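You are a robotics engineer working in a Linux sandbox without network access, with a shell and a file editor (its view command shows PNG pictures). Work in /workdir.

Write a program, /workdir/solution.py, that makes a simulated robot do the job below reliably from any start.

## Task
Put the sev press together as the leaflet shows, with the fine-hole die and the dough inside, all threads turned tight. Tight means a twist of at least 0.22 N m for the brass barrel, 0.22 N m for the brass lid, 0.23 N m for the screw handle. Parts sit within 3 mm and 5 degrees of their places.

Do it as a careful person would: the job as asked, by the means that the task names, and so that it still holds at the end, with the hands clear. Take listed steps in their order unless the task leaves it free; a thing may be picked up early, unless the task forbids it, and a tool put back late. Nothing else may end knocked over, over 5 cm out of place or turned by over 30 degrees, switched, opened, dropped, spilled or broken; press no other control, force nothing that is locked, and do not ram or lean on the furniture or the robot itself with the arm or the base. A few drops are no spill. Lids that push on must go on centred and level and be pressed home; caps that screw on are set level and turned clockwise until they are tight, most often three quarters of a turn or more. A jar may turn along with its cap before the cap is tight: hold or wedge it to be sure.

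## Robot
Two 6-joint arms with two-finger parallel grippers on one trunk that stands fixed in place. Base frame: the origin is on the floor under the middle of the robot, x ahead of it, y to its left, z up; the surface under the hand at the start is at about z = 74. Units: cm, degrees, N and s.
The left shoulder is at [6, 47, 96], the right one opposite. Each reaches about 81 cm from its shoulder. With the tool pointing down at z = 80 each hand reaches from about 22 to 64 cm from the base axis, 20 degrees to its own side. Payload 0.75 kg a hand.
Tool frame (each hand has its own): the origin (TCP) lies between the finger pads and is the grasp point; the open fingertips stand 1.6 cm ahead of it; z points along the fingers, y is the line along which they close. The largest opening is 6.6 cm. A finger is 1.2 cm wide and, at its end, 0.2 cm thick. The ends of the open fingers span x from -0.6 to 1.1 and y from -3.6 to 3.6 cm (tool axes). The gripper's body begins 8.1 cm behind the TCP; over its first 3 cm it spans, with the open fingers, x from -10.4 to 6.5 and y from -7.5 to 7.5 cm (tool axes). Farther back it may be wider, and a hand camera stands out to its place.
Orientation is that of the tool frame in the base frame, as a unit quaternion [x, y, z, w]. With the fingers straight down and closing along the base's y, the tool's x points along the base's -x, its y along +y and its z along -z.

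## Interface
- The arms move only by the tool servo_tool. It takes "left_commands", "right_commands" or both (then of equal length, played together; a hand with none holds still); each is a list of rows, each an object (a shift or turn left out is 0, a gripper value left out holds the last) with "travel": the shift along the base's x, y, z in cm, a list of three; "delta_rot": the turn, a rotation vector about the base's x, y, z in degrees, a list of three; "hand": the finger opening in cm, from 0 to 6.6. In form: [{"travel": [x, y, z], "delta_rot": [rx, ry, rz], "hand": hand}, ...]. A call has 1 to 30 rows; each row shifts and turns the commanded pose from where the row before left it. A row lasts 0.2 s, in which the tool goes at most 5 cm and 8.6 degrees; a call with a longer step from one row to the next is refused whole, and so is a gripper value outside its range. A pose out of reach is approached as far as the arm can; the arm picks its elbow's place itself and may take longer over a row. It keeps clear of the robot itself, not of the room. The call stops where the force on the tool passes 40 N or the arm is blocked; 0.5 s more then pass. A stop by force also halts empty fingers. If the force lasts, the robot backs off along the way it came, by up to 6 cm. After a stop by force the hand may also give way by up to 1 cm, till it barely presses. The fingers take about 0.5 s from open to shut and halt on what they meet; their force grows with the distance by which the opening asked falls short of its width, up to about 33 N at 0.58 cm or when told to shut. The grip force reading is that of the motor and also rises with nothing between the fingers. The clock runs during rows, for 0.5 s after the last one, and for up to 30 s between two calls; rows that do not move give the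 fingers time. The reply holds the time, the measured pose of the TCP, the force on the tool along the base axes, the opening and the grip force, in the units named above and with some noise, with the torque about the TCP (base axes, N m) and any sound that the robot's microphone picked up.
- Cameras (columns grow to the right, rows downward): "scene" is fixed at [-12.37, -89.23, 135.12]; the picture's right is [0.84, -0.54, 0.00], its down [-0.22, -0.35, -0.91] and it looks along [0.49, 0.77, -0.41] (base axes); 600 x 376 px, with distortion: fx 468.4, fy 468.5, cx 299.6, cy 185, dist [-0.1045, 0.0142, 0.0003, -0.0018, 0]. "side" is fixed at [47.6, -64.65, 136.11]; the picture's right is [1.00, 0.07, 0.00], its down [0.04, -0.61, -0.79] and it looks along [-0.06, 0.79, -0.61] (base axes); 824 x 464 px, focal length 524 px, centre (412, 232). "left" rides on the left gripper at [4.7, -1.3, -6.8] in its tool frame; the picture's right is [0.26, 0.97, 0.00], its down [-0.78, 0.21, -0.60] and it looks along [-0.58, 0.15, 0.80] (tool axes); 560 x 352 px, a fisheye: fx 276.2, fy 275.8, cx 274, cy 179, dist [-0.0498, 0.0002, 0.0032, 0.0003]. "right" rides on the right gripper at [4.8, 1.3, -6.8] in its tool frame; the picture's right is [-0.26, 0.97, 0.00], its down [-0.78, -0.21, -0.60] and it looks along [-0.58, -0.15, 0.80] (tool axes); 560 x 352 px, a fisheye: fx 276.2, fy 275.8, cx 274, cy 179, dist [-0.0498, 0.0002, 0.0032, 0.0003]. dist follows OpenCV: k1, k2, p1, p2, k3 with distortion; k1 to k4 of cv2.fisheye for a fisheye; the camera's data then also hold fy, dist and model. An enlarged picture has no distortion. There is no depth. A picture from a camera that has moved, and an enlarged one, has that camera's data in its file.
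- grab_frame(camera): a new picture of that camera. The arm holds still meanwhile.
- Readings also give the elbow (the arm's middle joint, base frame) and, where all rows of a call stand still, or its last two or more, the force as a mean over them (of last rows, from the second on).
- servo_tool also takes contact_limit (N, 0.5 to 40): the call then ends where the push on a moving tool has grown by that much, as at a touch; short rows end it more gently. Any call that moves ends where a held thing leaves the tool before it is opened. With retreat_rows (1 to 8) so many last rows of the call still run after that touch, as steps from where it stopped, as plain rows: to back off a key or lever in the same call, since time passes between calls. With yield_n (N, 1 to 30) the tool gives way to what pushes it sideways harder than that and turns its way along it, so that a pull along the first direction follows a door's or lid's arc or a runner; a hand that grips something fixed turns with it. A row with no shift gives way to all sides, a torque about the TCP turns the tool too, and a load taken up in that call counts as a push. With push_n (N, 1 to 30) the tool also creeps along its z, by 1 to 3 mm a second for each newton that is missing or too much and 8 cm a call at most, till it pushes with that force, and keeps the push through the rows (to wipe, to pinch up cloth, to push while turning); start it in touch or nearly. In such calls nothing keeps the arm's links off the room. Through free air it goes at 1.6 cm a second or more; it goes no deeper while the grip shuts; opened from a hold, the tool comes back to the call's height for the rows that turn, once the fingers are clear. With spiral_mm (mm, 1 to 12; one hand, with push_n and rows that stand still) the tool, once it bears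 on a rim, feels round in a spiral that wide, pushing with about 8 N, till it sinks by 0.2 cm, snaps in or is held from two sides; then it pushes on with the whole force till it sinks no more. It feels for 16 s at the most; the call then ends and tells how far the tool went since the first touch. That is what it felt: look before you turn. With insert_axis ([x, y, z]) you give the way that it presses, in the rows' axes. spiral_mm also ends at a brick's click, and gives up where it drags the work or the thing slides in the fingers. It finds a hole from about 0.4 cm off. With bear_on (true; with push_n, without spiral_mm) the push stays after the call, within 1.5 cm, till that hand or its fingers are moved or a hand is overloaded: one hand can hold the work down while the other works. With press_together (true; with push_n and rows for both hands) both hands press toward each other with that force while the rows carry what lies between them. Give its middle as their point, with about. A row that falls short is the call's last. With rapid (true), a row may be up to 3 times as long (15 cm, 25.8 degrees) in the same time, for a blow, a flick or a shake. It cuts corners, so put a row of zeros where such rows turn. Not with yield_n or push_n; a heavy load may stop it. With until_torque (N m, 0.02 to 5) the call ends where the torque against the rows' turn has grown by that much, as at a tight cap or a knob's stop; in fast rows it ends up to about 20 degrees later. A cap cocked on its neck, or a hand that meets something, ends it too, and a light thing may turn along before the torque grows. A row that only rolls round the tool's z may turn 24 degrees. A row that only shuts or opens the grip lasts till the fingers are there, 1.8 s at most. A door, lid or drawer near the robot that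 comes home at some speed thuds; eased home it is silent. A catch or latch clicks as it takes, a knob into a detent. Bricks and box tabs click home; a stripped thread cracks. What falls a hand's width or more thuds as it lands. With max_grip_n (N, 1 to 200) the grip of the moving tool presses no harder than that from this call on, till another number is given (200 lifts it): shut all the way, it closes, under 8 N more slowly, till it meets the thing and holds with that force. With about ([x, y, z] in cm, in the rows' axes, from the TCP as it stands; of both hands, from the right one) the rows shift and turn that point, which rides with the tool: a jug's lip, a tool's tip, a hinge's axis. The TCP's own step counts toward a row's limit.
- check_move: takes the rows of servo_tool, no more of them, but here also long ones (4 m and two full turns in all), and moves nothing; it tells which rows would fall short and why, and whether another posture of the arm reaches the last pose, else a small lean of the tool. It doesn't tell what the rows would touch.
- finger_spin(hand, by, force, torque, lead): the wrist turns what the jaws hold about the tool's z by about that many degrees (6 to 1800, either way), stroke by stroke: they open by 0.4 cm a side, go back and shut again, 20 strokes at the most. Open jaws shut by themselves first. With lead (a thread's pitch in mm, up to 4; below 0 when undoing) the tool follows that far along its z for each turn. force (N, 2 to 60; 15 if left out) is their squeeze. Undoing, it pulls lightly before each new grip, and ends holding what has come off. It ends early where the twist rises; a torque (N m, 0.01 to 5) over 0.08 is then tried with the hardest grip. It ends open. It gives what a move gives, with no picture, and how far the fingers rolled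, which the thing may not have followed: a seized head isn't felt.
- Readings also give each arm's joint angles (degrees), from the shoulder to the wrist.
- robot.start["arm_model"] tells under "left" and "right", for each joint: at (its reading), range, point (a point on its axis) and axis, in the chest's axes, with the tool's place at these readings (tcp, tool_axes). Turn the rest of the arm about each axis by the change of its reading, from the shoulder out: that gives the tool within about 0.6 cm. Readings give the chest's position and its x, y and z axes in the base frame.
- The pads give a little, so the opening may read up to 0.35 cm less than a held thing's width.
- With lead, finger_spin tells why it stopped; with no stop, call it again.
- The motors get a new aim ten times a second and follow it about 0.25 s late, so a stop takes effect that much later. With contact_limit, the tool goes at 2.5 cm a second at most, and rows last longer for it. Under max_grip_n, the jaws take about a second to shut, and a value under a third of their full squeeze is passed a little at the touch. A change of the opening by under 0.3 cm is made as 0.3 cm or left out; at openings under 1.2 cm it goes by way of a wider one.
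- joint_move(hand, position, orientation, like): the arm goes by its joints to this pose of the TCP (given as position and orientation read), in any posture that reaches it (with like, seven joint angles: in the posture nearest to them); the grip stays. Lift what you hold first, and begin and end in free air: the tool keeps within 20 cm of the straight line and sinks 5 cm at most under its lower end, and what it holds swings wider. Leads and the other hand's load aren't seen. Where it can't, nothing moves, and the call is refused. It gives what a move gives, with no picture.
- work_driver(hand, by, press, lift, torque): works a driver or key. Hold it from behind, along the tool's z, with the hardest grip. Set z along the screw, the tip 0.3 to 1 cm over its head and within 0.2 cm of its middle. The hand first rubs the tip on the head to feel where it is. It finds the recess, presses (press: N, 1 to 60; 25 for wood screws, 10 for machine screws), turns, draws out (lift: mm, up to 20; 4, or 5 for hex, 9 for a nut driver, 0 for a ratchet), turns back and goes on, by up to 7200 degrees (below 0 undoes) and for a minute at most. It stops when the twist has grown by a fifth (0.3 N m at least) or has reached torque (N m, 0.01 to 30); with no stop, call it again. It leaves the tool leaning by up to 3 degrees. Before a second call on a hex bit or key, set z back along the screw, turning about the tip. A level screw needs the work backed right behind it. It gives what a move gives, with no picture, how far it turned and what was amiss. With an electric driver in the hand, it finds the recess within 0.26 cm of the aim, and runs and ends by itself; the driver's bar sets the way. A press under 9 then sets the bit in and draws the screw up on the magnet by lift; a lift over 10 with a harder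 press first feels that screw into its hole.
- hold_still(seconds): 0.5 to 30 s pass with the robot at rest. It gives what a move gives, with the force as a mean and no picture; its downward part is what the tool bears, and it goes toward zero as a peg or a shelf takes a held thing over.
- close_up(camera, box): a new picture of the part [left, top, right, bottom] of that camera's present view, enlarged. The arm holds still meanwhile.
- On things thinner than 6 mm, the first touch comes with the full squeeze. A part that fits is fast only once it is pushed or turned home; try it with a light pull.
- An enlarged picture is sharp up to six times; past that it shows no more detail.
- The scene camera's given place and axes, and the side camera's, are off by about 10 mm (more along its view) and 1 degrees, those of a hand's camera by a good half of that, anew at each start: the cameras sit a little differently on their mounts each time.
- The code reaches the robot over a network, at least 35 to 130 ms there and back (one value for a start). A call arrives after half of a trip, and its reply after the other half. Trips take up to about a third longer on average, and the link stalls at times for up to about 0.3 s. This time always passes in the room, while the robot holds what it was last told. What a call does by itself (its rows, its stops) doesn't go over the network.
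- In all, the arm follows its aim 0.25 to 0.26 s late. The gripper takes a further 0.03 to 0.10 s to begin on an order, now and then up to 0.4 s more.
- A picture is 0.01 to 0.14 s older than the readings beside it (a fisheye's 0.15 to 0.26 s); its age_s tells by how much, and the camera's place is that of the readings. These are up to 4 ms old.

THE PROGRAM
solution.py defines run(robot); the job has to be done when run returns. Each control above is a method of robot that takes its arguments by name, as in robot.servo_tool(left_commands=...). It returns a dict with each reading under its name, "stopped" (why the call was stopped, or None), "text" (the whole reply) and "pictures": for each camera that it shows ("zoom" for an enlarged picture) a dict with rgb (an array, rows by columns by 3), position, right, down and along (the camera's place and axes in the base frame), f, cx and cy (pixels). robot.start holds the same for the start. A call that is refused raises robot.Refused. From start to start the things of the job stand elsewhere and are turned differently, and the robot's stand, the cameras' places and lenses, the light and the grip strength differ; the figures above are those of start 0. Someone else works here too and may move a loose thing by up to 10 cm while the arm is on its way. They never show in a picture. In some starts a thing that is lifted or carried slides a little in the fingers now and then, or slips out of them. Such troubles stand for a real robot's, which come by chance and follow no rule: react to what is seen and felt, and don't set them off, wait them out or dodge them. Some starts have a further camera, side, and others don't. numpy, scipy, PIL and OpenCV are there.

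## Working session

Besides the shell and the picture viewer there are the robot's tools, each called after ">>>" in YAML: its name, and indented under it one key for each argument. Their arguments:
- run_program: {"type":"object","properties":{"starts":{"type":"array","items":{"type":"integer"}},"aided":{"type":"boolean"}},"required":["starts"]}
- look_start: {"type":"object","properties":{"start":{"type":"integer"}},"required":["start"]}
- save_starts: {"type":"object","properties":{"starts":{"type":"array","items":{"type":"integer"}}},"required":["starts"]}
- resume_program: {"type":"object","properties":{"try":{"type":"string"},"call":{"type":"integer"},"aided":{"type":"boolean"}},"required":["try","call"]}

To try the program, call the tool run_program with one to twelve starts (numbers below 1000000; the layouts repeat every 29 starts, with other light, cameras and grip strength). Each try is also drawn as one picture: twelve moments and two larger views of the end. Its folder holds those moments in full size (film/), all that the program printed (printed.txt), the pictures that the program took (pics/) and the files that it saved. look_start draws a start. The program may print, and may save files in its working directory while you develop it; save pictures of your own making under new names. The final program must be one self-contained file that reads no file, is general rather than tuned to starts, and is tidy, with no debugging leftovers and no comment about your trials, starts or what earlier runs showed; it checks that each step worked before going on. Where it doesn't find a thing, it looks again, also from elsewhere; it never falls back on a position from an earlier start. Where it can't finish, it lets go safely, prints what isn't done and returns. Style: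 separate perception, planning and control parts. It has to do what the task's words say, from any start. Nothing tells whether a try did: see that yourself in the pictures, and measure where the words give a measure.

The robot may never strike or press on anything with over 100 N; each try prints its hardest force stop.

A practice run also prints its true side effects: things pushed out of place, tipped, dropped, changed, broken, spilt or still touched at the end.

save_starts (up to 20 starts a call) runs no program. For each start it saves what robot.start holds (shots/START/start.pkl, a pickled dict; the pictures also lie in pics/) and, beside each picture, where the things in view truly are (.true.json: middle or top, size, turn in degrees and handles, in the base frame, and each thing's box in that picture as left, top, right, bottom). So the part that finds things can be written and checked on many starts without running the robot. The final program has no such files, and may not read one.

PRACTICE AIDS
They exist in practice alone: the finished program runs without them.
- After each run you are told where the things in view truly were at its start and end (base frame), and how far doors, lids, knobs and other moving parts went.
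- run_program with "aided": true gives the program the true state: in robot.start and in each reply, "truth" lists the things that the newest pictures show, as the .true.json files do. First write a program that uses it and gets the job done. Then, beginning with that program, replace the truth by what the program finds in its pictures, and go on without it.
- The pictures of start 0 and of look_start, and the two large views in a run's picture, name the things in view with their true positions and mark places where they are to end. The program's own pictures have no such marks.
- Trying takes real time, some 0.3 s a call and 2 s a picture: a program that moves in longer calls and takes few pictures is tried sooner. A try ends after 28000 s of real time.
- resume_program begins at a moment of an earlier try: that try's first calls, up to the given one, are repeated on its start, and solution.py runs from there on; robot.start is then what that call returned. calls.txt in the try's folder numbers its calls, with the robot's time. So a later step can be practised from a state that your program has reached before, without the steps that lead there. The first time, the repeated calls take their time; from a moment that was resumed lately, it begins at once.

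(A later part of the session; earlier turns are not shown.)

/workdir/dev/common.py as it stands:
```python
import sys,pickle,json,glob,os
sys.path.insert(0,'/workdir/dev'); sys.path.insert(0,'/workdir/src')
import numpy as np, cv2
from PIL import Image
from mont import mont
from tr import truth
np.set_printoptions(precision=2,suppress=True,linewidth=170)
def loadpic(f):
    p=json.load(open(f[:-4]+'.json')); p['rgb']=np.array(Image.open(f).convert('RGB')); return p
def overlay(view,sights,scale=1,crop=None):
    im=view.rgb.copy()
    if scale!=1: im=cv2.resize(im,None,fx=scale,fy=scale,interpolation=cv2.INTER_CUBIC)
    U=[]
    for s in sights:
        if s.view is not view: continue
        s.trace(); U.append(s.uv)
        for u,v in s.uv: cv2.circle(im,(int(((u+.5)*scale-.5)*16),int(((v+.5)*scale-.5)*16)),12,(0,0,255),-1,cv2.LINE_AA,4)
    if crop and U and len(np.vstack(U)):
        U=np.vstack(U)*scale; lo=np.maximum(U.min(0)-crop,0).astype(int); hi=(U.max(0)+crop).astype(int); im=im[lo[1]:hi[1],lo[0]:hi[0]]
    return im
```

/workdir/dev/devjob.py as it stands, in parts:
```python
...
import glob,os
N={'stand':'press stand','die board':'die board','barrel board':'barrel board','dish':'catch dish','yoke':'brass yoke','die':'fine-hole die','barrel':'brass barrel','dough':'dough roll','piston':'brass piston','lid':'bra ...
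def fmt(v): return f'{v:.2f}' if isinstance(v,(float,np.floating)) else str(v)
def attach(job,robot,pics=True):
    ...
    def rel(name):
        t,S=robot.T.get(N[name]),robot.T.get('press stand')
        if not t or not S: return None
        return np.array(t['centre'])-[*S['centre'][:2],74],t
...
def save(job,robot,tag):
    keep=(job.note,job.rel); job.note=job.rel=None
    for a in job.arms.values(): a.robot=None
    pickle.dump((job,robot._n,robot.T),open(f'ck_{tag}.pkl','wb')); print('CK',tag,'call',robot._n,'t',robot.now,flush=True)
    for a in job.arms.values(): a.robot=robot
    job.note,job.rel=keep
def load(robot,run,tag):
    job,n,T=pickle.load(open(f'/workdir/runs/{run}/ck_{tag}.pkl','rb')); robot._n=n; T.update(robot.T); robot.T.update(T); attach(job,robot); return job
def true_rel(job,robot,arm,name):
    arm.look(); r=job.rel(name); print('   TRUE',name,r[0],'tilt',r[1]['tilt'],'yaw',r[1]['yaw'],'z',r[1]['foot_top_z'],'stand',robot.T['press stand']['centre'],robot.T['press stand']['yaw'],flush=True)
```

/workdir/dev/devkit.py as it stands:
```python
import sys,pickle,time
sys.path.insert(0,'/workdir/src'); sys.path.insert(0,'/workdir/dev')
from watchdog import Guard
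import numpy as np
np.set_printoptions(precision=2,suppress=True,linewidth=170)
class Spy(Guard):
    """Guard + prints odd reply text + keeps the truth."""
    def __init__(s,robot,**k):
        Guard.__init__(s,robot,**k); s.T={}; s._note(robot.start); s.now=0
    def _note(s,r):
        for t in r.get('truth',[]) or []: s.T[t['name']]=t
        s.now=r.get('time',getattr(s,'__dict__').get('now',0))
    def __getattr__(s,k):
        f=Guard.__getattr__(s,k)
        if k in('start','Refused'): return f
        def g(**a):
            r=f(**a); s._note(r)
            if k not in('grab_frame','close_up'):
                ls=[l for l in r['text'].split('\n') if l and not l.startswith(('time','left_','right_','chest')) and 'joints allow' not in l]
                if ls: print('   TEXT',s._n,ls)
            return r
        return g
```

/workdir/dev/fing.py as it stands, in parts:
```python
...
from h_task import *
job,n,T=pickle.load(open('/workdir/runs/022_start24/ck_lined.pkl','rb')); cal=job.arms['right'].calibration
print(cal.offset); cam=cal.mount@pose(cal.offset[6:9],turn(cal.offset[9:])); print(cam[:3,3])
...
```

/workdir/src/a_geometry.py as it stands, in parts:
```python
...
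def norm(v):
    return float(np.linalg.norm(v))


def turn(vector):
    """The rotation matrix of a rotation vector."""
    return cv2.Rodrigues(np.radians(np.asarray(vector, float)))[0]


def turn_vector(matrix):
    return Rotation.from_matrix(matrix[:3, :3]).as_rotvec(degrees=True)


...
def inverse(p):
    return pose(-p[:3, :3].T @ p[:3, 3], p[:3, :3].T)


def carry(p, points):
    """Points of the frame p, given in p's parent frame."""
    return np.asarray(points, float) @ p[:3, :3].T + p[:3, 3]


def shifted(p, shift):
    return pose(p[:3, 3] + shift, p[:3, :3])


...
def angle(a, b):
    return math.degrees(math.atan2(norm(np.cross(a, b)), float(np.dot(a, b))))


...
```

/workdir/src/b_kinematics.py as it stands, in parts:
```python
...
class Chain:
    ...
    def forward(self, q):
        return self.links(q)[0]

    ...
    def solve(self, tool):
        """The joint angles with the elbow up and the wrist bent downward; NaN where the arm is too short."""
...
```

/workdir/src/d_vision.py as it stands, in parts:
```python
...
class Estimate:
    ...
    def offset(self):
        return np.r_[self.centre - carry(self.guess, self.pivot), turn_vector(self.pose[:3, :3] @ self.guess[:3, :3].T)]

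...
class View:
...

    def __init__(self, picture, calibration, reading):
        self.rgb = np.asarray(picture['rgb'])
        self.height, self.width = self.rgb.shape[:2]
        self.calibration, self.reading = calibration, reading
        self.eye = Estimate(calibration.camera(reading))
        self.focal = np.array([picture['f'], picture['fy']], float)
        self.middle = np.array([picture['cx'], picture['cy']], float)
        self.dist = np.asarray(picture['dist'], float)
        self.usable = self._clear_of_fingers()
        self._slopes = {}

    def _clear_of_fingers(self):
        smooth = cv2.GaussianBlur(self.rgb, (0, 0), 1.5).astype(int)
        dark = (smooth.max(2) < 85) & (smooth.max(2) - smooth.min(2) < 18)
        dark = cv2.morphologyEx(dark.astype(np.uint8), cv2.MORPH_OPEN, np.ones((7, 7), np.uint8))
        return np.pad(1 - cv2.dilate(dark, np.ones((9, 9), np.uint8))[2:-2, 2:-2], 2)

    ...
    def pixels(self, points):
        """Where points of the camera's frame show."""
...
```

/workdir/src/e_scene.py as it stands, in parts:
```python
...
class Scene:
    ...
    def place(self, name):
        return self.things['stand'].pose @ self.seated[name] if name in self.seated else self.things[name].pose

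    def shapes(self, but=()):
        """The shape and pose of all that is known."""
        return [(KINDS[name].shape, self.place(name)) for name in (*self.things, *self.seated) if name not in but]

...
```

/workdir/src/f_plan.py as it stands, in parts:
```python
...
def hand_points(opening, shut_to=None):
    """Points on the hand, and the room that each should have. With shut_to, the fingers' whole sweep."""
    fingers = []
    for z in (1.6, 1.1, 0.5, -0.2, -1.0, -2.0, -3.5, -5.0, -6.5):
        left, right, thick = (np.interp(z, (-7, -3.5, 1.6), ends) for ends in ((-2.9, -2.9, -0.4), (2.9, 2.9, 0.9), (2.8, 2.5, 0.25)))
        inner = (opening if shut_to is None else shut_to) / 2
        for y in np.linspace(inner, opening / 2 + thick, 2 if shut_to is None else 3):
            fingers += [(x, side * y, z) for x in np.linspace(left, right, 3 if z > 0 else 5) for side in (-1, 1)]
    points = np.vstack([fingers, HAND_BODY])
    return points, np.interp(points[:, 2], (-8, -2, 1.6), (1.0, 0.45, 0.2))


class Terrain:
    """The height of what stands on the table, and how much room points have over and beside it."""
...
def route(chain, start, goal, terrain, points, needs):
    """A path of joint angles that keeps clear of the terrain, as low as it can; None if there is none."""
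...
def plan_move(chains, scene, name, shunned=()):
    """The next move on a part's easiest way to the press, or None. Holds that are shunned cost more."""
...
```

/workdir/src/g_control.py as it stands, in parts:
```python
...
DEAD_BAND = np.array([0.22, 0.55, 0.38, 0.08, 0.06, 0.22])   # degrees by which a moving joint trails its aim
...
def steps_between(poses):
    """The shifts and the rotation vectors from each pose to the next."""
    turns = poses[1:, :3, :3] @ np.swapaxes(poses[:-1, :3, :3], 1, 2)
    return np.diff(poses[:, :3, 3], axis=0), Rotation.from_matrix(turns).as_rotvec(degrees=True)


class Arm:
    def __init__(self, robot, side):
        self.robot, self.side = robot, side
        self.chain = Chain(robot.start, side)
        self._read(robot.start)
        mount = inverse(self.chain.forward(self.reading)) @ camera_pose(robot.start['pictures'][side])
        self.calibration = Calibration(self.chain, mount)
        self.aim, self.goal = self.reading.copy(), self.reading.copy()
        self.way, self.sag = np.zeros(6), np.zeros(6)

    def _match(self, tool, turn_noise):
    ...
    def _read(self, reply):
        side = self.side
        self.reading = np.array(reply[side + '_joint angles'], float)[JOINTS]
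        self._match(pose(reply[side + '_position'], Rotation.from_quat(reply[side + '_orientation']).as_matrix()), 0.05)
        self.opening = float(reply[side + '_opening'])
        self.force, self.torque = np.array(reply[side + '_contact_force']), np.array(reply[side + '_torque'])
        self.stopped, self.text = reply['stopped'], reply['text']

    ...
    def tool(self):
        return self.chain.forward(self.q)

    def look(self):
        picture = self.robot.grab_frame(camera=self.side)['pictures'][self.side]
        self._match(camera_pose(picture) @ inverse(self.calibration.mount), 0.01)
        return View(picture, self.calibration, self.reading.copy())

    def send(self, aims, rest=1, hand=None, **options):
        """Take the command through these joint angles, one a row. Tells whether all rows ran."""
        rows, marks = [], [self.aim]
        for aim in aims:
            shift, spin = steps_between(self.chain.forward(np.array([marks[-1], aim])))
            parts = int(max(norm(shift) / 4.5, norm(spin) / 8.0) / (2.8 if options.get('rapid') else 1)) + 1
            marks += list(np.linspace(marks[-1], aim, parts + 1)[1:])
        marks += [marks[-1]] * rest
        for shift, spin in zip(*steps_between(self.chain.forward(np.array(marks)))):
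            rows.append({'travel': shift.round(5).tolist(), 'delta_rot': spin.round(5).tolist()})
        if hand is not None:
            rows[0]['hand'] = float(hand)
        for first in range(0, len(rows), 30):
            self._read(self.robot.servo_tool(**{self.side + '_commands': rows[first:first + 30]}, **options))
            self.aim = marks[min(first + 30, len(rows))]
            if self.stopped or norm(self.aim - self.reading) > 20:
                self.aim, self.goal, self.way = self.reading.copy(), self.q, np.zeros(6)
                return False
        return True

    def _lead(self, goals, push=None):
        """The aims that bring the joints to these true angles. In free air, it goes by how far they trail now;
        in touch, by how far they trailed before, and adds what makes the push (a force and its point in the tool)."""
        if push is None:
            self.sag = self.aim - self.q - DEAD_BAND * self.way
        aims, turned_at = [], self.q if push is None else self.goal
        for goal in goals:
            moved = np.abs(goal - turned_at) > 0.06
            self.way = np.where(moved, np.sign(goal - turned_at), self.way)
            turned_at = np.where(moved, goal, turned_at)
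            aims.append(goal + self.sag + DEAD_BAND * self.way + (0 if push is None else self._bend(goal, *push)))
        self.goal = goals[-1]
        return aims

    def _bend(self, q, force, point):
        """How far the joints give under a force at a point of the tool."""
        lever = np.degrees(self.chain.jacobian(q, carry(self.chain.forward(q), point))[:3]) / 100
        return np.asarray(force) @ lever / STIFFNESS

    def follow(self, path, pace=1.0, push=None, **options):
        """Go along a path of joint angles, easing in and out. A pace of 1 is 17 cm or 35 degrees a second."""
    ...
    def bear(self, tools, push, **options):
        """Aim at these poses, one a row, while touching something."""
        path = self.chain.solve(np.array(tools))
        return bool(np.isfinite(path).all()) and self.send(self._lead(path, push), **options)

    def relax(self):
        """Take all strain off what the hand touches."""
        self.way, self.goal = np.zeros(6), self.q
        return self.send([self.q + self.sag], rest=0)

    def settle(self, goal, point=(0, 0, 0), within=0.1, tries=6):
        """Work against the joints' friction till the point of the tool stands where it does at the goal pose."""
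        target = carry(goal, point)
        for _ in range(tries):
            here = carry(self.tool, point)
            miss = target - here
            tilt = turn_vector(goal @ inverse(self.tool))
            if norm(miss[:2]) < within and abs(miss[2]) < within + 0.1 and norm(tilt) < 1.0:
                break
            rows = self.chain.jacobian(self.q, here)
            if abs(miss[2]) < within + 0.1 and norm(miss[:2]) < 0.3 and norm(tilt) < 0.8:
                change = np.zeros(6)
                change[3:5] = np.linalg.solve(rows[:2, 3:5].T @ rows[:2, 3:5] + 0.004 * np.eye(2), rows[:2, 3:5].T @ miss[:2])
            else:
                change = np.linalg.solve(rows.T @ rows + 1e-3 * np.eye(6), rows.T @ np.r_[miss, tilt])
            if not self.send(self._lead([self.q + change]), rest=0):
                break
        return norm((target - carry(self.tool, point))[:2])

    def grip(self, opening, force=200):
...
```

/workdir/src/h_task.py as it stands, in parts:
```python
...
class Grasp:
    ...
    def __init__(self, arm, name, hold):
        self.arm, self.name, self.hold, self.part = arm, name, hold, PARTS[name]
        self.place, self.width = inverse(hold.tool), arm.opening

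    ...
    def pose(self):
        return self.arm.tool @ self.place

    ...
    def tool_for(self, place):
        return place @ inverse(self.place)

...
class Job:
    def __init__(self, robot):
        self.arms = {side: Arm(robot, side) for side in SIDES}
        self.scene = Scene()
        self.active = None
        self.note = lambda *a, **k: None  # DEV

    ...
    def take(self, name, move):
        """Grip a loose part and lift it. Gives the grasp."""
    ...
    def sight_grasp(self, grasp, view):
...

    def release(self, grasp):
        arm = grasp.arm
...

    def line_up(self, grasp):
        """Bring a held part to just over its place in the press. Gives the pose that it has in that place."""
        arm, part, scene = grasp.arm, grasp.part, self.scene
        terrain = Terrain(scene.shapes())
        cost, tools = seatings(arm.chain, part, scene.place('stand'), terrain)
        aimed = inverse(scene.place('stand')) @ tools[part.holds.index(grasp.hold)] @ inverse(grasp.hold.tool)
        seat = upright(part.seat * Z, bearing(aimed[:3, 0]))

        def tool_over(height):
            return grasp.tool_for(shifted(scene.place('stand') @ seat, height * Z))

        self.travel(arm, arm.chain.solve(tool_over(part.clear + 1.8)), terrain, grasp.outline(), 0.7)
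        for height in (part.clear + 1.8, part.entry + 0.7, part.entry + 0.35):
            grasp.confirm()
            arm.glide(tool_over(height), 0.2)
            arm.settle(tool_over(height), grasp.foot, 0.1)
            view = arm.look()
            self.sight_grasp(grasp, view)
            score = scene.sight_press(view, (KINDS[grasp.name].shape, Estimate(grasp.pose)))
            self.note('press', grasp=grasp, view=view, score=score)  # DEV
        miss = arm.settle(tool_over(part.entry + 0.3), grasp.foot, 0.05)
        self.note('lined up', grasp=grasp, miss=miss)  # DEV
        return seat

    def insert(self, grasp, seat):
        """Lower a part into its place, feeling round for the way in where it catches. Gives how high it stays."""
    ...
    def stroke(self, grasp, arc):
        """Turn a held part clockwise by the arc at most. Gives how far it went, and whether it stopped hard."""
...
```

View /tmp/m.png

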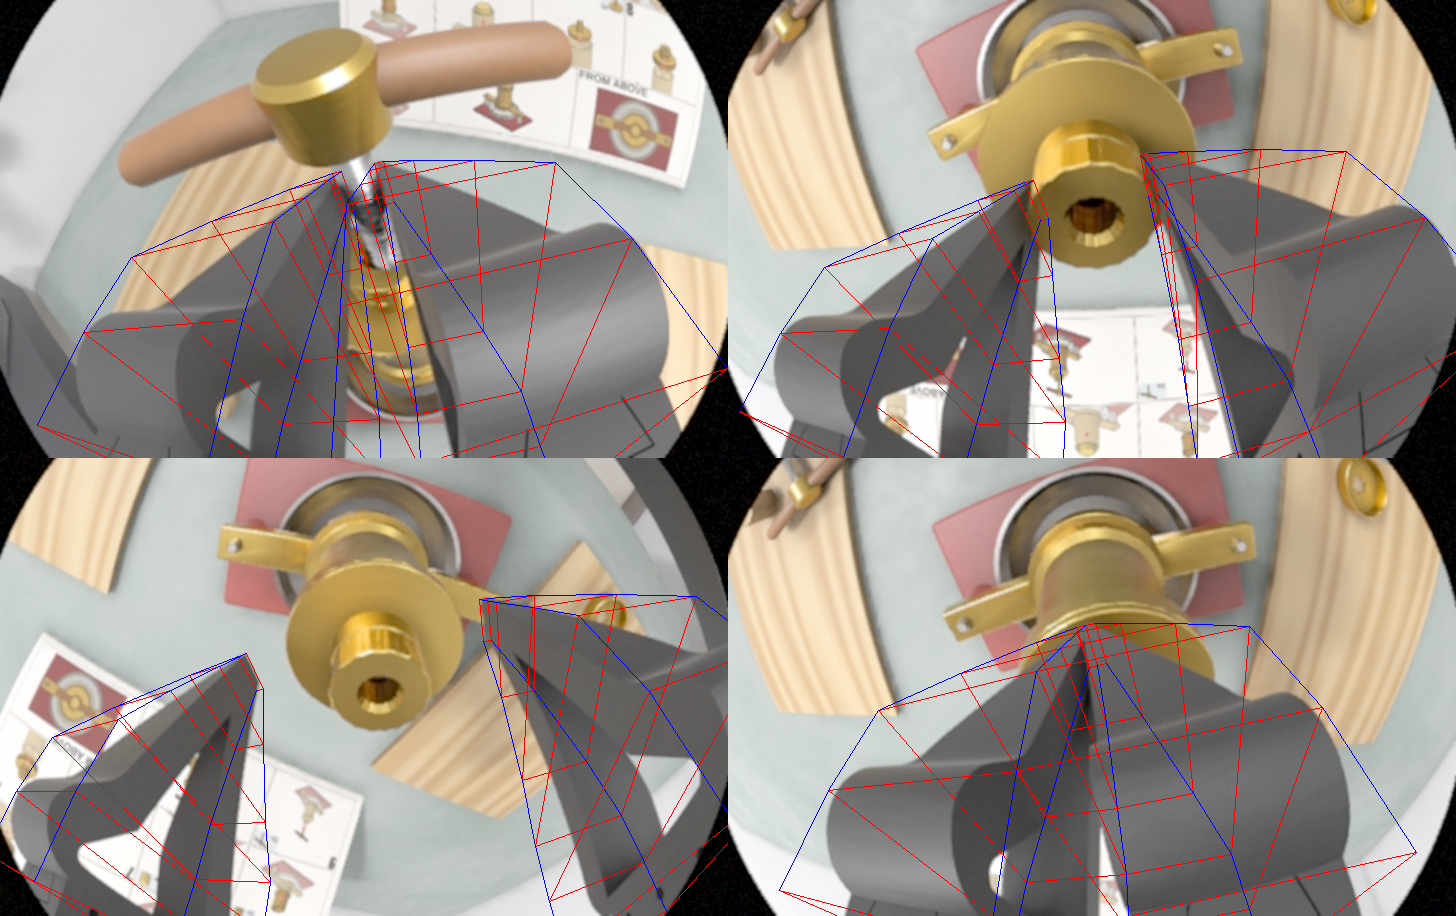

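```bash
cd /workdir; python3 - <<'E'
p='src/c_models.py'; s=open(p).read()
s+='''

def finger_section(z):
    """A finger's span along the tool's x, and its thickness, at this z of the tool."""
    return [np.interp(z, (-7, -3.5, 0, 1.6), ends) for ends in ((-2.9, -2.6, -0.85, -0.4), (2.9, 2.7, 1.3, 0.9), (2.8, 2.5, 0.75, 0.25))]
'''
open(p,'w').write(s)
p='src/f_plan.py'; s=open(p).read()
s=s.replace("(np.interp(z, (-7, -3.5, 1.6), ends) for ends in ((-2.9, -2.9, -0.4), (2.9, 2.9, 0.9), (2.8, 2.5, 0.25)))","finger_section(z)")
open(p,'w').write(s)
p='src/d_vision.py'; s=open(p).read()
s=s.replace("def __init__(self, picture, calibration, reading):","def __init__(self, picture, calibration, reading, opening=6.6):")
s=s.replace("self.usable = self._clear_of_fingers()","self.usable = self._clear_of_fingers(opening)")
s=s.replace('''    def _clear_of_fingers(self):
        smooth = cv2.GaussianBlur(self.rgb, (0, 0), 1.5).astype(int)
        dark = (smooth.max(2) < 85) & (smooth.max(2) - smooth.min(2) < 18)
''','''    def _clear_of_fingers(self, opening):
        """Where the picture is neither dark nor, within the fingers' outlines, of their shiny grey."""
        fingers = np.zeros(self.rgb.shape[:2], np.uint8)
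        sections = [(z, *finger_section(z)) for z in np.linspace(1.6, -6.4, 11)]
        for side, pair in itertools.product((-1, 1), zip(sections, sections[1:])):
            corners = [(x, side * (opening / 2 + y), z) for z, left, right, thick in pair for x in (left, right) for y in (0.2, thick)]
            outline = self.pixels(carry(inverse(self.eye.pose) @ self.tool, corners))
            cv2.fillConvexPoly(fingers, cv2.convexHull(outline.astype(np.int32)), 1)
        smooth = cv2.GaussianBlur(self.rgb, (0, 0), 1.5).astype(int)
        dark = (smooth.max(2) < 85 + 80 * fingers) & (smooth.max(2) - smooth.min(2) < 18 + 6 * fingers)
''')
open(p,'w').write(s)

p='src/g_control.py'; s=open(p).read()
a=s.index('    def send(self'); b=s.index('    def _bend(self')
s=s[:a]+'''    def send(self, aims, rest=1, hand=None, **options):
        """Take the command through these poses, one a row. Tells whether all rows ran."""
        marks = [self.aim]
        for aim in aims:
            start = marks[-1]
            shift, spin = aim[:3, 3] - start[:3, 3], turn_vector(aim @ inverse(start))
            parts = int(max(norm(shift) / 4.8, norm(spin) / 8.4)) + 1
            marks += [pose(start[:3, 3] + s * shift, turn(s * spin) @ start[:3, :3]) for s in np.arange(1, parts + 1) / parts]
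        marks += [marks[-1]] * rest
        rows = [{'travel': shift.round(5).tolist(), 'delta_rot': spin.round(5).tolist()}
                for shift, spin in zip(*steps_between(np.array(marks)))]
        if hand is not None:
            rows[0]['hand'] = float(hand)
        for first in range(0, len(rows), 30):
            self._read(self.robot.servo_tool(**{self.side + '_commands': rows[first:first + 30]}, **options))
            self.aim = marks[min(first + 30, len(rows))]
            if self.stopped:
                self.aim, self.goal, self.way = self.chain.forward(self.reading), self.q, np.zeros(6)
                self.sag = np.zeros(3), np.eye(3)
                return False
        return True

    def _aim_for(self, q):
        plain, (shift, spin) = self.chain.forward(q - self.calibration.offset[:6]), self.sag
        return pose(plain[:3, 3] + shift, plain[:3, :3] @ spin)

    def _note_sag(self):
        """In free air: how far the tool rests off its command, beyond what friction explains."""
        plain = self.chain.forward(self.reading + DEAD_BAND * self.way)
        self.sag, self.goal = (self.aim[:3, 3] - plain[:3, 3], plain[:3, :3].T @ self.aim[:3, :3]), self.q

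    def _lead(self, goals, push=None):
        """The aims that bring the joints to these true angles. In free air, it goes by how far they trail now;
        in touch, by how far they trailed before, and adds what makes the push (a force and its point in the tool)."""
        if push is None:
            self._note_sag()
        aims, turned_at = [], self.goal
        for goal in goals:
            moved = np.abs(goal - turned_at) > 0.06
            self.way = np.where(moved, np.sign(goal - turned_at), self.way)
            turned_at = np.where(moved, goal, turned_at)
            aims.append(self._aim_for(goal + DEAD_BAND * self.way + (0 if push is None else self._bend(goal, *push))))
        self.goal = goals[-1]
        return aims

'''+s[b:]
s=s.replace("return self.send([self.q + self.sag], rest=0)","return self.send([self._aim_for(self.q)], rest=0)")
s=s.replace('''        self.aim, self.goal = self.reading.copy(), self.reading.copy()
        self.way, self.sag = np.zeros(6), np.zeros(6)
''','''        self.aim, self.way = self.chain.forward(self.reading), np.zeros(6)
        self._note_sag()
''')
s=s.replace("self.reading.copy())\n\n    def send","self.reading.copy(), self.opening)\n\n    def send")
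s=s.replace('''                break
        return norm((target''','''                break
        self._note_sag()
        return norm((target''')
open(p,'w').write(s)
p='dev/devjob.py'; s=open(p).read()
s=s.replace("attach(job,robot); return job","attach(job,robot)\n    for a in job.arms.values():\n        if a.aim.shape==(6,): a.aim=a.chain.forward(a.aim); a._note_sag()\n    return job")
open(p,'w').write(s)
E
cat > solution.py <<'E'
import sys; sys.path.insert(0,'/workdir/dev')
from devjob import *
def run(robot):
    robot=Spy(robot,total=1500); job=load(robot,'022_start24','lidtight'); sc=job.scene; name='handle'
    m=plan_move({s:a.chain for s,a in job.arms.items()},job.scene,name); print('MOVE',name,m.side,m.hold.tilt,m.spot)
    g=job.take(name,m); arm=g.arm; seat=job.line_up(g); job.g=g; job.seat=seat; save(job,robot,'lined')
    def rep(t):
        arm.look(); r=job.rel(name)
        print(t,'M',arm.torque,'F',arm.force,'| true',r[0].round(1),r[1]['tilt'],r[1]['yaw'],r[1]['foot_top_z'],'lid',robot.T['brass lid']['yaw'],flush=True)
    rep('start'); job.note=lambda *a,**k: None
    print(job.insert(g,job.seat)); rep('in')
    arm.bear([arm.tool],(-3*Z,g.foot)); rep('pressed')
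    for k in range(2): print(job.stroke(g,25)); rep('turn')
    save(job,robot,'turned'); job.release(g); rep('released'); save(job,robot,'in')
E
sed -i "s/for height in (part.clear + 1.8, part.entry + 0.7, part.entry + 0.35):/for height in (part.clear + 1.8, part.entry + 0.9, part.entry + 0.55):/; s/tool_over(part.entry + 0.3), grasp.foot, 0.05/tool_over(part.entry + 0.5), grasp.foot, 0.06/" src/h_task.py
```

```text
(no output)
```

>>> resume_program:
  try: "022_start24"
  call: 601
  aided: true

```text
start 24: the program ran to its end; ended at 846 s after 48 calls; force stops 0; side effects: none; picture: runs/025_start24/film.png
truly, at the start (base frame, cm): press stand middle [36.4, -5.0, 77.2], turned -71.0 degrees; catch dish middle [38.8, 22.6, 76.3], turned -90.0 degrees; brass yoke middle [50.3, 19.1, 76.2], turned -90.0 degrees; fine-hole die middle [23.2, 27.0, 75.4], turned -13.0 degrees; dough roll middle [45.7, -43.9, 76.8], turned 26.0 degrees; brass piston middle [36.6, -27.4, 76.7], turned -89.0 degrees; brass barrel middle [45.1, -32.9, 78.0], turned -139.0 degrees; brass lid middle [36.1, -36.9, 77.0], turned -89.0 degrees; screw handle middle [25.9, -27.9, 76.2], turned 120.0 degrees; barrel board middle [37.2, -32.4, 76.1], turned -89.0 degrees; star die middle [27.5, 15.0, 75.7], turned -90.0 degrees; napkin middle [35.6, -67.9, 75.5], its own corners [[38.2, -65.4, 74.0], [42.6, -71.4, 75.9], [37.0, -81.0, 74.1], [24.5, -58.9, 74.1]], 38% lying open; die board middle [39.3, 19.1, 74.5], turned -90.0 degrees
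truly, at the end (base frame, cm): press stand middle [36.4, -5.0, 77.2], turned -71.0 degrees; catch dish middle [36.4, -4.9, 76.5], turned 105.0 degrees; brass yoke middle [36.4, -5.0, 79.6], turned -72.0 degrees; brass barrel middle [36.4, -5.0, 83.9], turned -142.0 degrees; brass lid middle [36.4, -5.0, 89.2], turned 67.0 degrees; screw handle middle [57.5, -14.8, 77.9], turned 78.0 degrees; star die middle [27.5, 15.0, 75.7], turned -90.0 degrees; die board middle [39.3, 19.1, 74.5], turned -90.0 degrees; barrel board middle [37.2, -32.4, 76.1], turned -89.0 degrees; leaflet middle [68.9, -10.3, 87.3], turned -90.0 degrees
MOVE handle right 66 None
605 check score=0.68 handle at [-10.47 -22.68   2.08] tilt 86.1 | err [ 0.13  0.02 -0.12] truetilt 90
610 check score=0.63 handle at [-10.47 -22.66   2.09] tilt 86.4 | err [ 0.13  0.04 -0.11] truetilt 90
615 at grip miss=[ 0.01 -0.03  0.02]
616 gripped opening=0.90 width=0.94
618 held score=0.63 handle at [-10.53 -22.59   5.1 ] tilt 88.3 | err [-0.03  0.01 -0.1 ] truetilt 90 inhand [0.08 0.01 0.02] [ 0.13 -1.68 -0.12]
623 held score=0.12 handle at [-0.35 -0.15 22.65] tilt 3.9 | err [-2.95 -1.55  0.95] truetilt 94 inhand [-0.21  0.04 -0.12] [0.15 1.9  1.44]
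623 press score=0.50 handle at [-0.34 -0.25 22.56] tilt 3.9 | err [-2.94 -1.65  0.86] truetilt 94
626 held score=0.18 handle at [-0.17 -0.2  22.  ] tilt 1.2 | err [-3.07 -1.8   1.1 ] truetilt 98 inhand [-0.32  0.07 -0.28] [1.46 2.15 1.08]
626 press score=0.59 handle at [-0.03 -0.07 22.  ] tilt 1.2 | err [-2.93 -1.67  1.1 ] truetilt 98
633 held score=0.20 handle at [-0.01 -0.07 21.5 ] tilt 1.2 | err [-2.81 -1.57  0.9 ] truetilt 98 inhand [-0.4   0.12 -0.13] [1.9  1.69 0.26]
633 press score=0.56 handle at [-0.09 -0.13 21.52] tilt 1.2 | err [-2.89 -1.63  0.92] truetilt 98
634 lined up miss=0.05 handle at [-0.05  0.04 21.63] tilt 0.1
CK lined call 634 t 835.3
start M [-0.07  0.03  0.11] F [-0.8 -4.7  0. ] | true [ 2.7  1.6 20.6] 98 110.0 [90.0, 99.3] lid 67.0
1.3235535270957257
in M [-0.05  0.11  0.04] F [0.4 0.9 2.5] | true [ 2.8  1.7 19.7] 98 110.0 [89.0, 98.4] lid 67.0
pressed M [ 0.01 -0.04 -0.02] F [ 0.9  1.5 -1.7] | true [ 2.5  1.5 19.2] 99 109.0 [88.5, 98.0] lid 67.0
(np.float64(24.97873380287959), False)
turn M [0.05 0.08 0.07] F [-1.9 -5.8 -0.7] | true [ 2.8  0.  18.6] 99 83.0 [87.9, 97.4] lid 67.0
(np.float64(24.99594375921771), False)
turn M [ 0.09 -0.01  0.04] F [-2.3 -7.2 -0.2] | true [ 2.3 -1.5 18.1] 98 58.0 [87.5, 96.6] lid 67.0
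CK turned call 645 t 842.5
   TEXT 647 ['heard: thud, thud']
released M [ 0.08 -0.02  0.07] F [-1.  -9.1 -0.5] | true [21.1 -9.8  3.9] 180 78.0 [74.0, 81.8] lid 67.0
CK in call 649 t 846.4
```

```bash
cd /workdir/runs/025_start24; ls film; sed -n '/^61[6-9]\|^62[0-4]/p' calls.txt; python3 - <<'E'
import glob; from PIL import Image
f=sorted(glob.glob('film/*'))[3:9]; ims=[Image.open(x).convert('RGB') for x in f]; print(ims[0].size)
w,h=ims[0].size; k=450/w; o=Image.new('RGB',(1350,int(h*k)*2))
for i,x in enumerate(ims): o.paste(x.resize((450,int(h*k))),(i%3*450,i//3*int(h*k)))
o.save('/tmp/m.png')
E
```

```text
00_768s.png
01_768s.png
02_768s.png
03_809s.png
04_809s.png
05_809s.png
06_809s.png
07_809s.png
08_809s.png
09_846s.png
10_846s.png
11_846s.png
616 815.8 s servo_tool
617 817.4 s servo_tool
618 817.4 s grab_frame
619 821.0 s servo_tool
620 824.4 s servo_tool
621 825.5 s servo_tool
622 826.3 s servo_tool
623 826.3 s grab_frame
624 828.1 s servo_tool
(640, 400)
```

View /tmp/m.png

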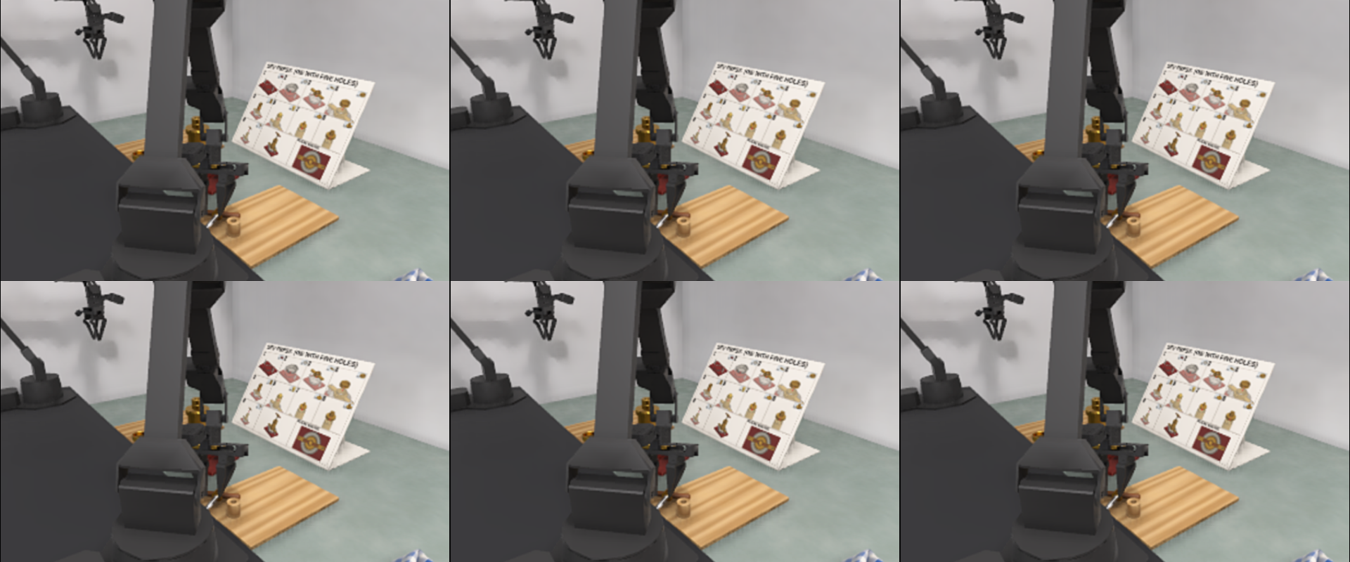

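```bash
cd /workdir; cat > solution.py <<'E'
import sys; sys.path.insert(0,'/workdir/dev')
from devjob import *
def run(robot):
    robot=Spy(robot,total=1500); job=load(robot,'025_start24','lined'); sc=job.scene; name='handle'; g=job.g; arm=g.arm; robot._n=617
    arm._read(robot.start); arm.aim=arm.chain.forward(arm.reading); arm.way*=0; g.place=inverse(g.hold.tool)
    print(arm.chain.low,arm.chain.high)
    def rep(t):
        arm.look(); r=job.rel(name)
        print(t,'q',arm.q.round(0),'mine',(carry(g.pose,3.9*Z)-sc.place('stand')[:3,3]).round(1),round(angle(g.pose[:3,2],Z)),'op',arm.opening,'| true',r[0].round(1),r[1]['tilt'],flush=True)
    goal=g.tool_for(shifted(sc.place('stand')@job.seat,3.6*Z)); T=Terrain(sc.shapes())
    path=route(arm.chain,arm.q,arm.chain.solve(goal),T,*g.outline()); rep('s')
    for p in np.array_split(path,6): arm.follow(p,.7); rep('p')
    save(job,robot,'over')
    for k in range(3): robot.hold_still(seconds=5); rep('wait')
E
```

```text
(no output)
```

>>> resume_program:
  try: "025_start24"
  call: 617
  aided: true

```text
start 24: the program ran to its end; ended at 846 s after 19 calls; force stops 0; side effects: press screw is still touched; picture: runs/026_start24/film.png
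truly, at the start (base frame, cm): press stand middle [36.4, -5.0, 77.2], turned -71.0 degrees; catch dish middle [38.8, 22.6, 76.3], turned -90.0 degrees; brass yoke middle [50.3, 19.1, 76.2], turned -90.0 degrees; fine-hole die middle [23.2, 27.0, 75.4], turned -13.0 degrees; dough roll middle [45.7, -43.9, 76.8], turned 26.0 degrees; brass piston middle [36.6, -27.4, 76.7], turned -89.0 degrees; brass barrel middle [45.1, -32.9, 78.0], turned -139.0 degrees; brass lid middle [36.1, -36.9, 77.0], turned -89.0 degrees; screw handle middle [25.9, -27.9, 76.2], turned 120.0 degrees; barrel board middle [37.2, -32.4, 76.1], turned -89.0 degrees; star die middle [27.5, 15.0, 75.7], turned -90.0 degrees; napkin middle [35.6, -67.9, 75.5], its own corners [[38.2, -65.4, 74.0], [42.6, -71.4, 75.9], [37.0, -81.0, 74.1], [24.5, -58.9, 74.1]], 38% lying open; die board middle [39.3, 19.1, 74.5], turned -90.0 degrees
truly, at the end (base frame, cm): press stand middle [36.4, -5.0, 77.2], turned -71.0 degrees; catch dish middle [36.4, -4.9, 76.5], turned 105.0 degrees; brass yoke middle [36.4, -5.0, 79.6], turned -72.0 degrees; brass piston middle [36.5, -5.0, 87.8], turned 149.0 degrees; brass barrel middle [36.4, -5.0, 83.9], turned -142.0 degrees; brass lid middle [36.4, -5.0, 89.2], turned 67.0 degrees; screw handle middle [36.1, -4.8, 97.2], turned 119.0 degrees; star die middle [27.5, 15.0, 75.7], turned -90.0 degrees; die board middle [39.3, 19.1, 74.5], turned -90.0 degrees; barrel board middle [37.2, -32.4, 76.1], turned -89.0 degrees; leaflet middle [68.8, -10.4, 87.3], turned -90.0 degrees
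[-175. -104.    2. -175. -105. -175.] [175.  70. 178. 175. 126. 175.]
s q [  46.   21.  120.   -3.   61. -161.] mine [-10.5 -22.6   5.1] 87 op 0.9 | true [-10.5 -22.6   5.2] 90
p q [  50.   16.  118.  -17.   61. -146.] mine [ -6.1 -22.    8.8] 74 op 0.9 | true [ -6.1 -21.9   8.9] 77
p q [  53.   15.  118.  -35.   55. -127.] mine [ -1.7 -20.2  10.6] 57 op 0.9 | true [ -1.8 -20.1  10.7] 60
p q [  58.   13.  118.  -54.   49. -108.] mine [  1.7 -15.7  14.4] 39 op 0.9 | true [  1.6 -15.6  14.5] 41
p q [ 61.  12. 117. -72.  44. -89.] mine [ 3.  -9.9 18.6] 22 op 0.9 | true [ 2.8 -9.9 18.7] 24
p q [ 65.  10. 117. -89.  38. -72.] mine [ 1.7 -3.9 22.8] 7 op 0.9 | true [ 1.6 -4.  22.9] 10
p q [  68.   13.  117. -103.   36.  -55.] mine [-0.2  0.1 23.1] 0 op 0.9 | true [-0.3  0.  23.2] 3
CK over call 630 t 829.0
wait q [  68.   13.  117. -103.   36.  -55.] mine [-0.2  0.2 23.1] 0 op 0.9 | true [-0.3  0.1 23.2] 3
wait q [  68.   13.  116. -103.   36.  -55.] mine [-0.2  0.2 23.2] 0 op 0.9 | true [-0.3  0.2 23.2] 3
wait q [  68.   13.  116. -103.   36.  -55.] mine [-0.2  0.3 23.2] 0 op 0.9 | true [-0.3  0.2 23.2] 3
```

```bash
cd /workdir; cat > solution.py <<'E'
import sys; sys.path.insert(0,'/workdir/dev')
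from devjob import *
def run(robot):
    robot=Spy(robot,total=1500); job=load(robot,'026_start24','over'); sc=job.scene; name='handle'; g=job.g; arm=g.arm
    job.sight_grasp(g,arm.look()); seat=job.line_up(g); job.seat=seat; save(job,robot,'lined')
    def rep(t):
        arm.look(); r=job.rel(name)
        print(t,'M',arm.torque,'F',arm.force,'| true',r[0].round(1),r[1]['tilt'],r[1]['yaw'],r[1]['foot_top_z'],'lid',robot.T['brass lid']['yaw'],flush=True)
    rep('start'); job.note=lambda *a,**k: None
    print(job.insert(g,job.seat)); rep('in')
    arm.bear([arm.tool],(-3*Z,g.foot)); rep('pressed')
    for k in range(2): print(job.stroke(g,25)); rep('turn')
    save(job,robot,'turned'); job.release(g); rep('released'); save(job,robot,'in')
E
```

```text
(no output)
```

>>> resume_program:
  try: "026_start24"
  call: 630
  aided: true

```text
start 24: the program ran to its end; ended at 873 s after 31 calls; force stops 0; side effects: none; picture: runs/027_start24/film.png
truly, at the start (base frame, cm): press stand middle [36.4, -5.0, 77.2], turned -71.0 degrees; catch dish middle [38.8, 22.6, 76.3], turned -90.0 degrees; brass yoke middle [50.3, 19.1, 76.2], turned -90.0 degrees; fine-hole die middle [23.2, 27.0, 75.4], turned -13.0 degrees; dough roll middle [45.7, -43.9, 76.8], turned 26.0 degrees; brass piston middle [36.6, -27.4, 76.7], turned -89.0 degrees; brass barrel middle [45.1, -32.9, 78.0], turned -139.0 degrees; brass lid middle [36.1, -36.9, 77.0], turned -89.0 degrees; screw handle middle [25.9, -27.9, 76.2], turned 120.0 degrees; barrel board middle [37.2, -32.4, 76.1], turned -89.0 degrees; star die middle [27.5, 15.0, 75.7], turned -90.0 degrees; napkin middle [35.6, -67.9, 75.5], its own corners [[38.2, -65.4, 74.0], [42.6, -71.4, 75.9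], [37.0, -81.0, 74.1], [24.5, -58.9, 74.1]], 38% lying open; die board middle [39.3, 19.1, 74.5], turned -90.0 degrees
truly, at the end (base frame, cm): press stand middle [36.4, -5.0, 77.2], turned -71.0 degrees; catch dish middle [36.4, -4.9, 76.5], turned 105.0 degrees; brass yoke middle [36.4, -5.0, 79.6], turned -72.0 degrees; brass barrel middle [36.4, -5.0, 83.9], turned -142.0 degrees; brass lid middle [36.4, -5.0, 89.2], turned 67.0 degrees; screw handle middle [21.8, 14.4, 75.2], turned -173.0 degrees; barrel board middle [37.2, -32.4, 76.1], turned -89.0 degrees; star die middle [27.8, 15.2, 75.7], turned -88.0 degrees; leaflet middle [68.8, -10.4, 87.3], turned -90.0 degrees; die board middle [39.3, 19.1, 74.5], turned -90.0 degrees
631 held score=0.60 handle at [-0.01  0.14 23.12] tilt 4.8 | err [0.29 0.04 0.02] truetilt 6 inhand [0.08 0.05 0.06] [ 1.01 -4.72 -1.65]
639 held score=0.61 handle at [-0.06  0.03 22.85] tilt 2.1 | err [-0.06  0.23 -0.05] truetilt 3 inhand [0.18 0.09 0.13] [ 3.47 -2.52 -2.45]
639 press score=0.65 handle at [-0.31  0.11 22.84] tilt 2.1 | err [-0.31  0.31 -0.06] truetilt 3
642 held score=0.74 handle at [-0.17 -0.05 21.93] tilt 0.0 | err [-0.37  0.25 -0.07] truetilt 4 inhand [0.18 0.07 0.13] [ 4.06 -2.56 -2.31]
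642 press score=0.62 handle at [-0.16  0.02 21.95] tilt 0.0 | err [-0.36  0.32 -0.05] truetilt 4
644 held score=0.76 handle at [-0.03  0.07 21.64] tilt 0.6 | err [-0.33  0.37 -0.06] truetilt 4 inhand [0.18 0.06 0.12] [ 4.34 -2.64 -2.26]
644 press score=0.62 handle at [-0.03  0.02 21.63] tilt 0.6 | err [-0.33  0.32 -0.07] truetilt 4
644 lined up miss=0.02 handle at [-0.03  0.02 21.63] tilt 0.6
CK lined call 644 t 852.6
start M [-0.06  0.06  0.02] F [ 9.4  6.3 -2. ] | true [ 0.3 -0.3 21.7] 4 -121.0 [91.6, 99.8] lid 67.0
1.7645594826598625
in M [ 0.1  -0.03  0.06] F [0.3 0.3 0.9] | true [ 0.1 -0.3 21.1] 6 -116.0 [91.0, 99.2] lid 67.0
pressed M [0.03 0.13 0.02] F [8.1 5.9 2.7] | true [ 0.  -0.4 21.1] 7 -116.0 [91.1, 99.2] lid 67.0
(np.float64(24.36788719253542), False)
turn M [-0.05  0.02  0.01] F [5.  4.6 0.4] | true [-0.3 -0.5 21.1] 8 -141.0 [91.1, 99.2] lid 67.0
(np.float64(24.6773475710109), False)
turn M [-0.05  0.   -0.02] F [ 4.8  3.6 -1.3] | true [-0.7 -0.8 21.1] 11 -166.0 [91.0, 99.2] lid 67.0
CK turned call 657 t 868.8
   TEXT 659 ['heard: thud']
released M [-0.02 -0.07 -0.06] F [ 4.1  3.  -1.7] | true [-14.6  19.4   1.2] 90 -173.0 [73.1, 77.2] lid 67.0
CK in call 661 t 872.5
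```

```bash
cd /workdir/runs/027_start24; ls pics | grep png | tr '\n' ' '; python3 - <<'E'
import glob; from PIL import Image
a=Image.open('ov0644_press_handle.jpg'); f=sorted(glob.glob('pics/*_right.png'))
ims=[a.crop((140,0,900,704))]+[Image.open(x).resize((1120,704),Image.BICUBIC).crop((440,200,740,704)).resize((419,704),Image.BICUBIC) for x in (f[-7],f[-5])]
o=Image.new('RGB',(1600,704)); x=0
for i in ims: o.paste(i,(x,0)); x+=i.width
o.save('/tmp/m.png')
E
```

```text
692_right.png 693_right.png 701_right.png 704_right.png 706_right.png 707_right.png 712_right.png 714_right.png 717_right.png 720_right.png 724_right.png 
```

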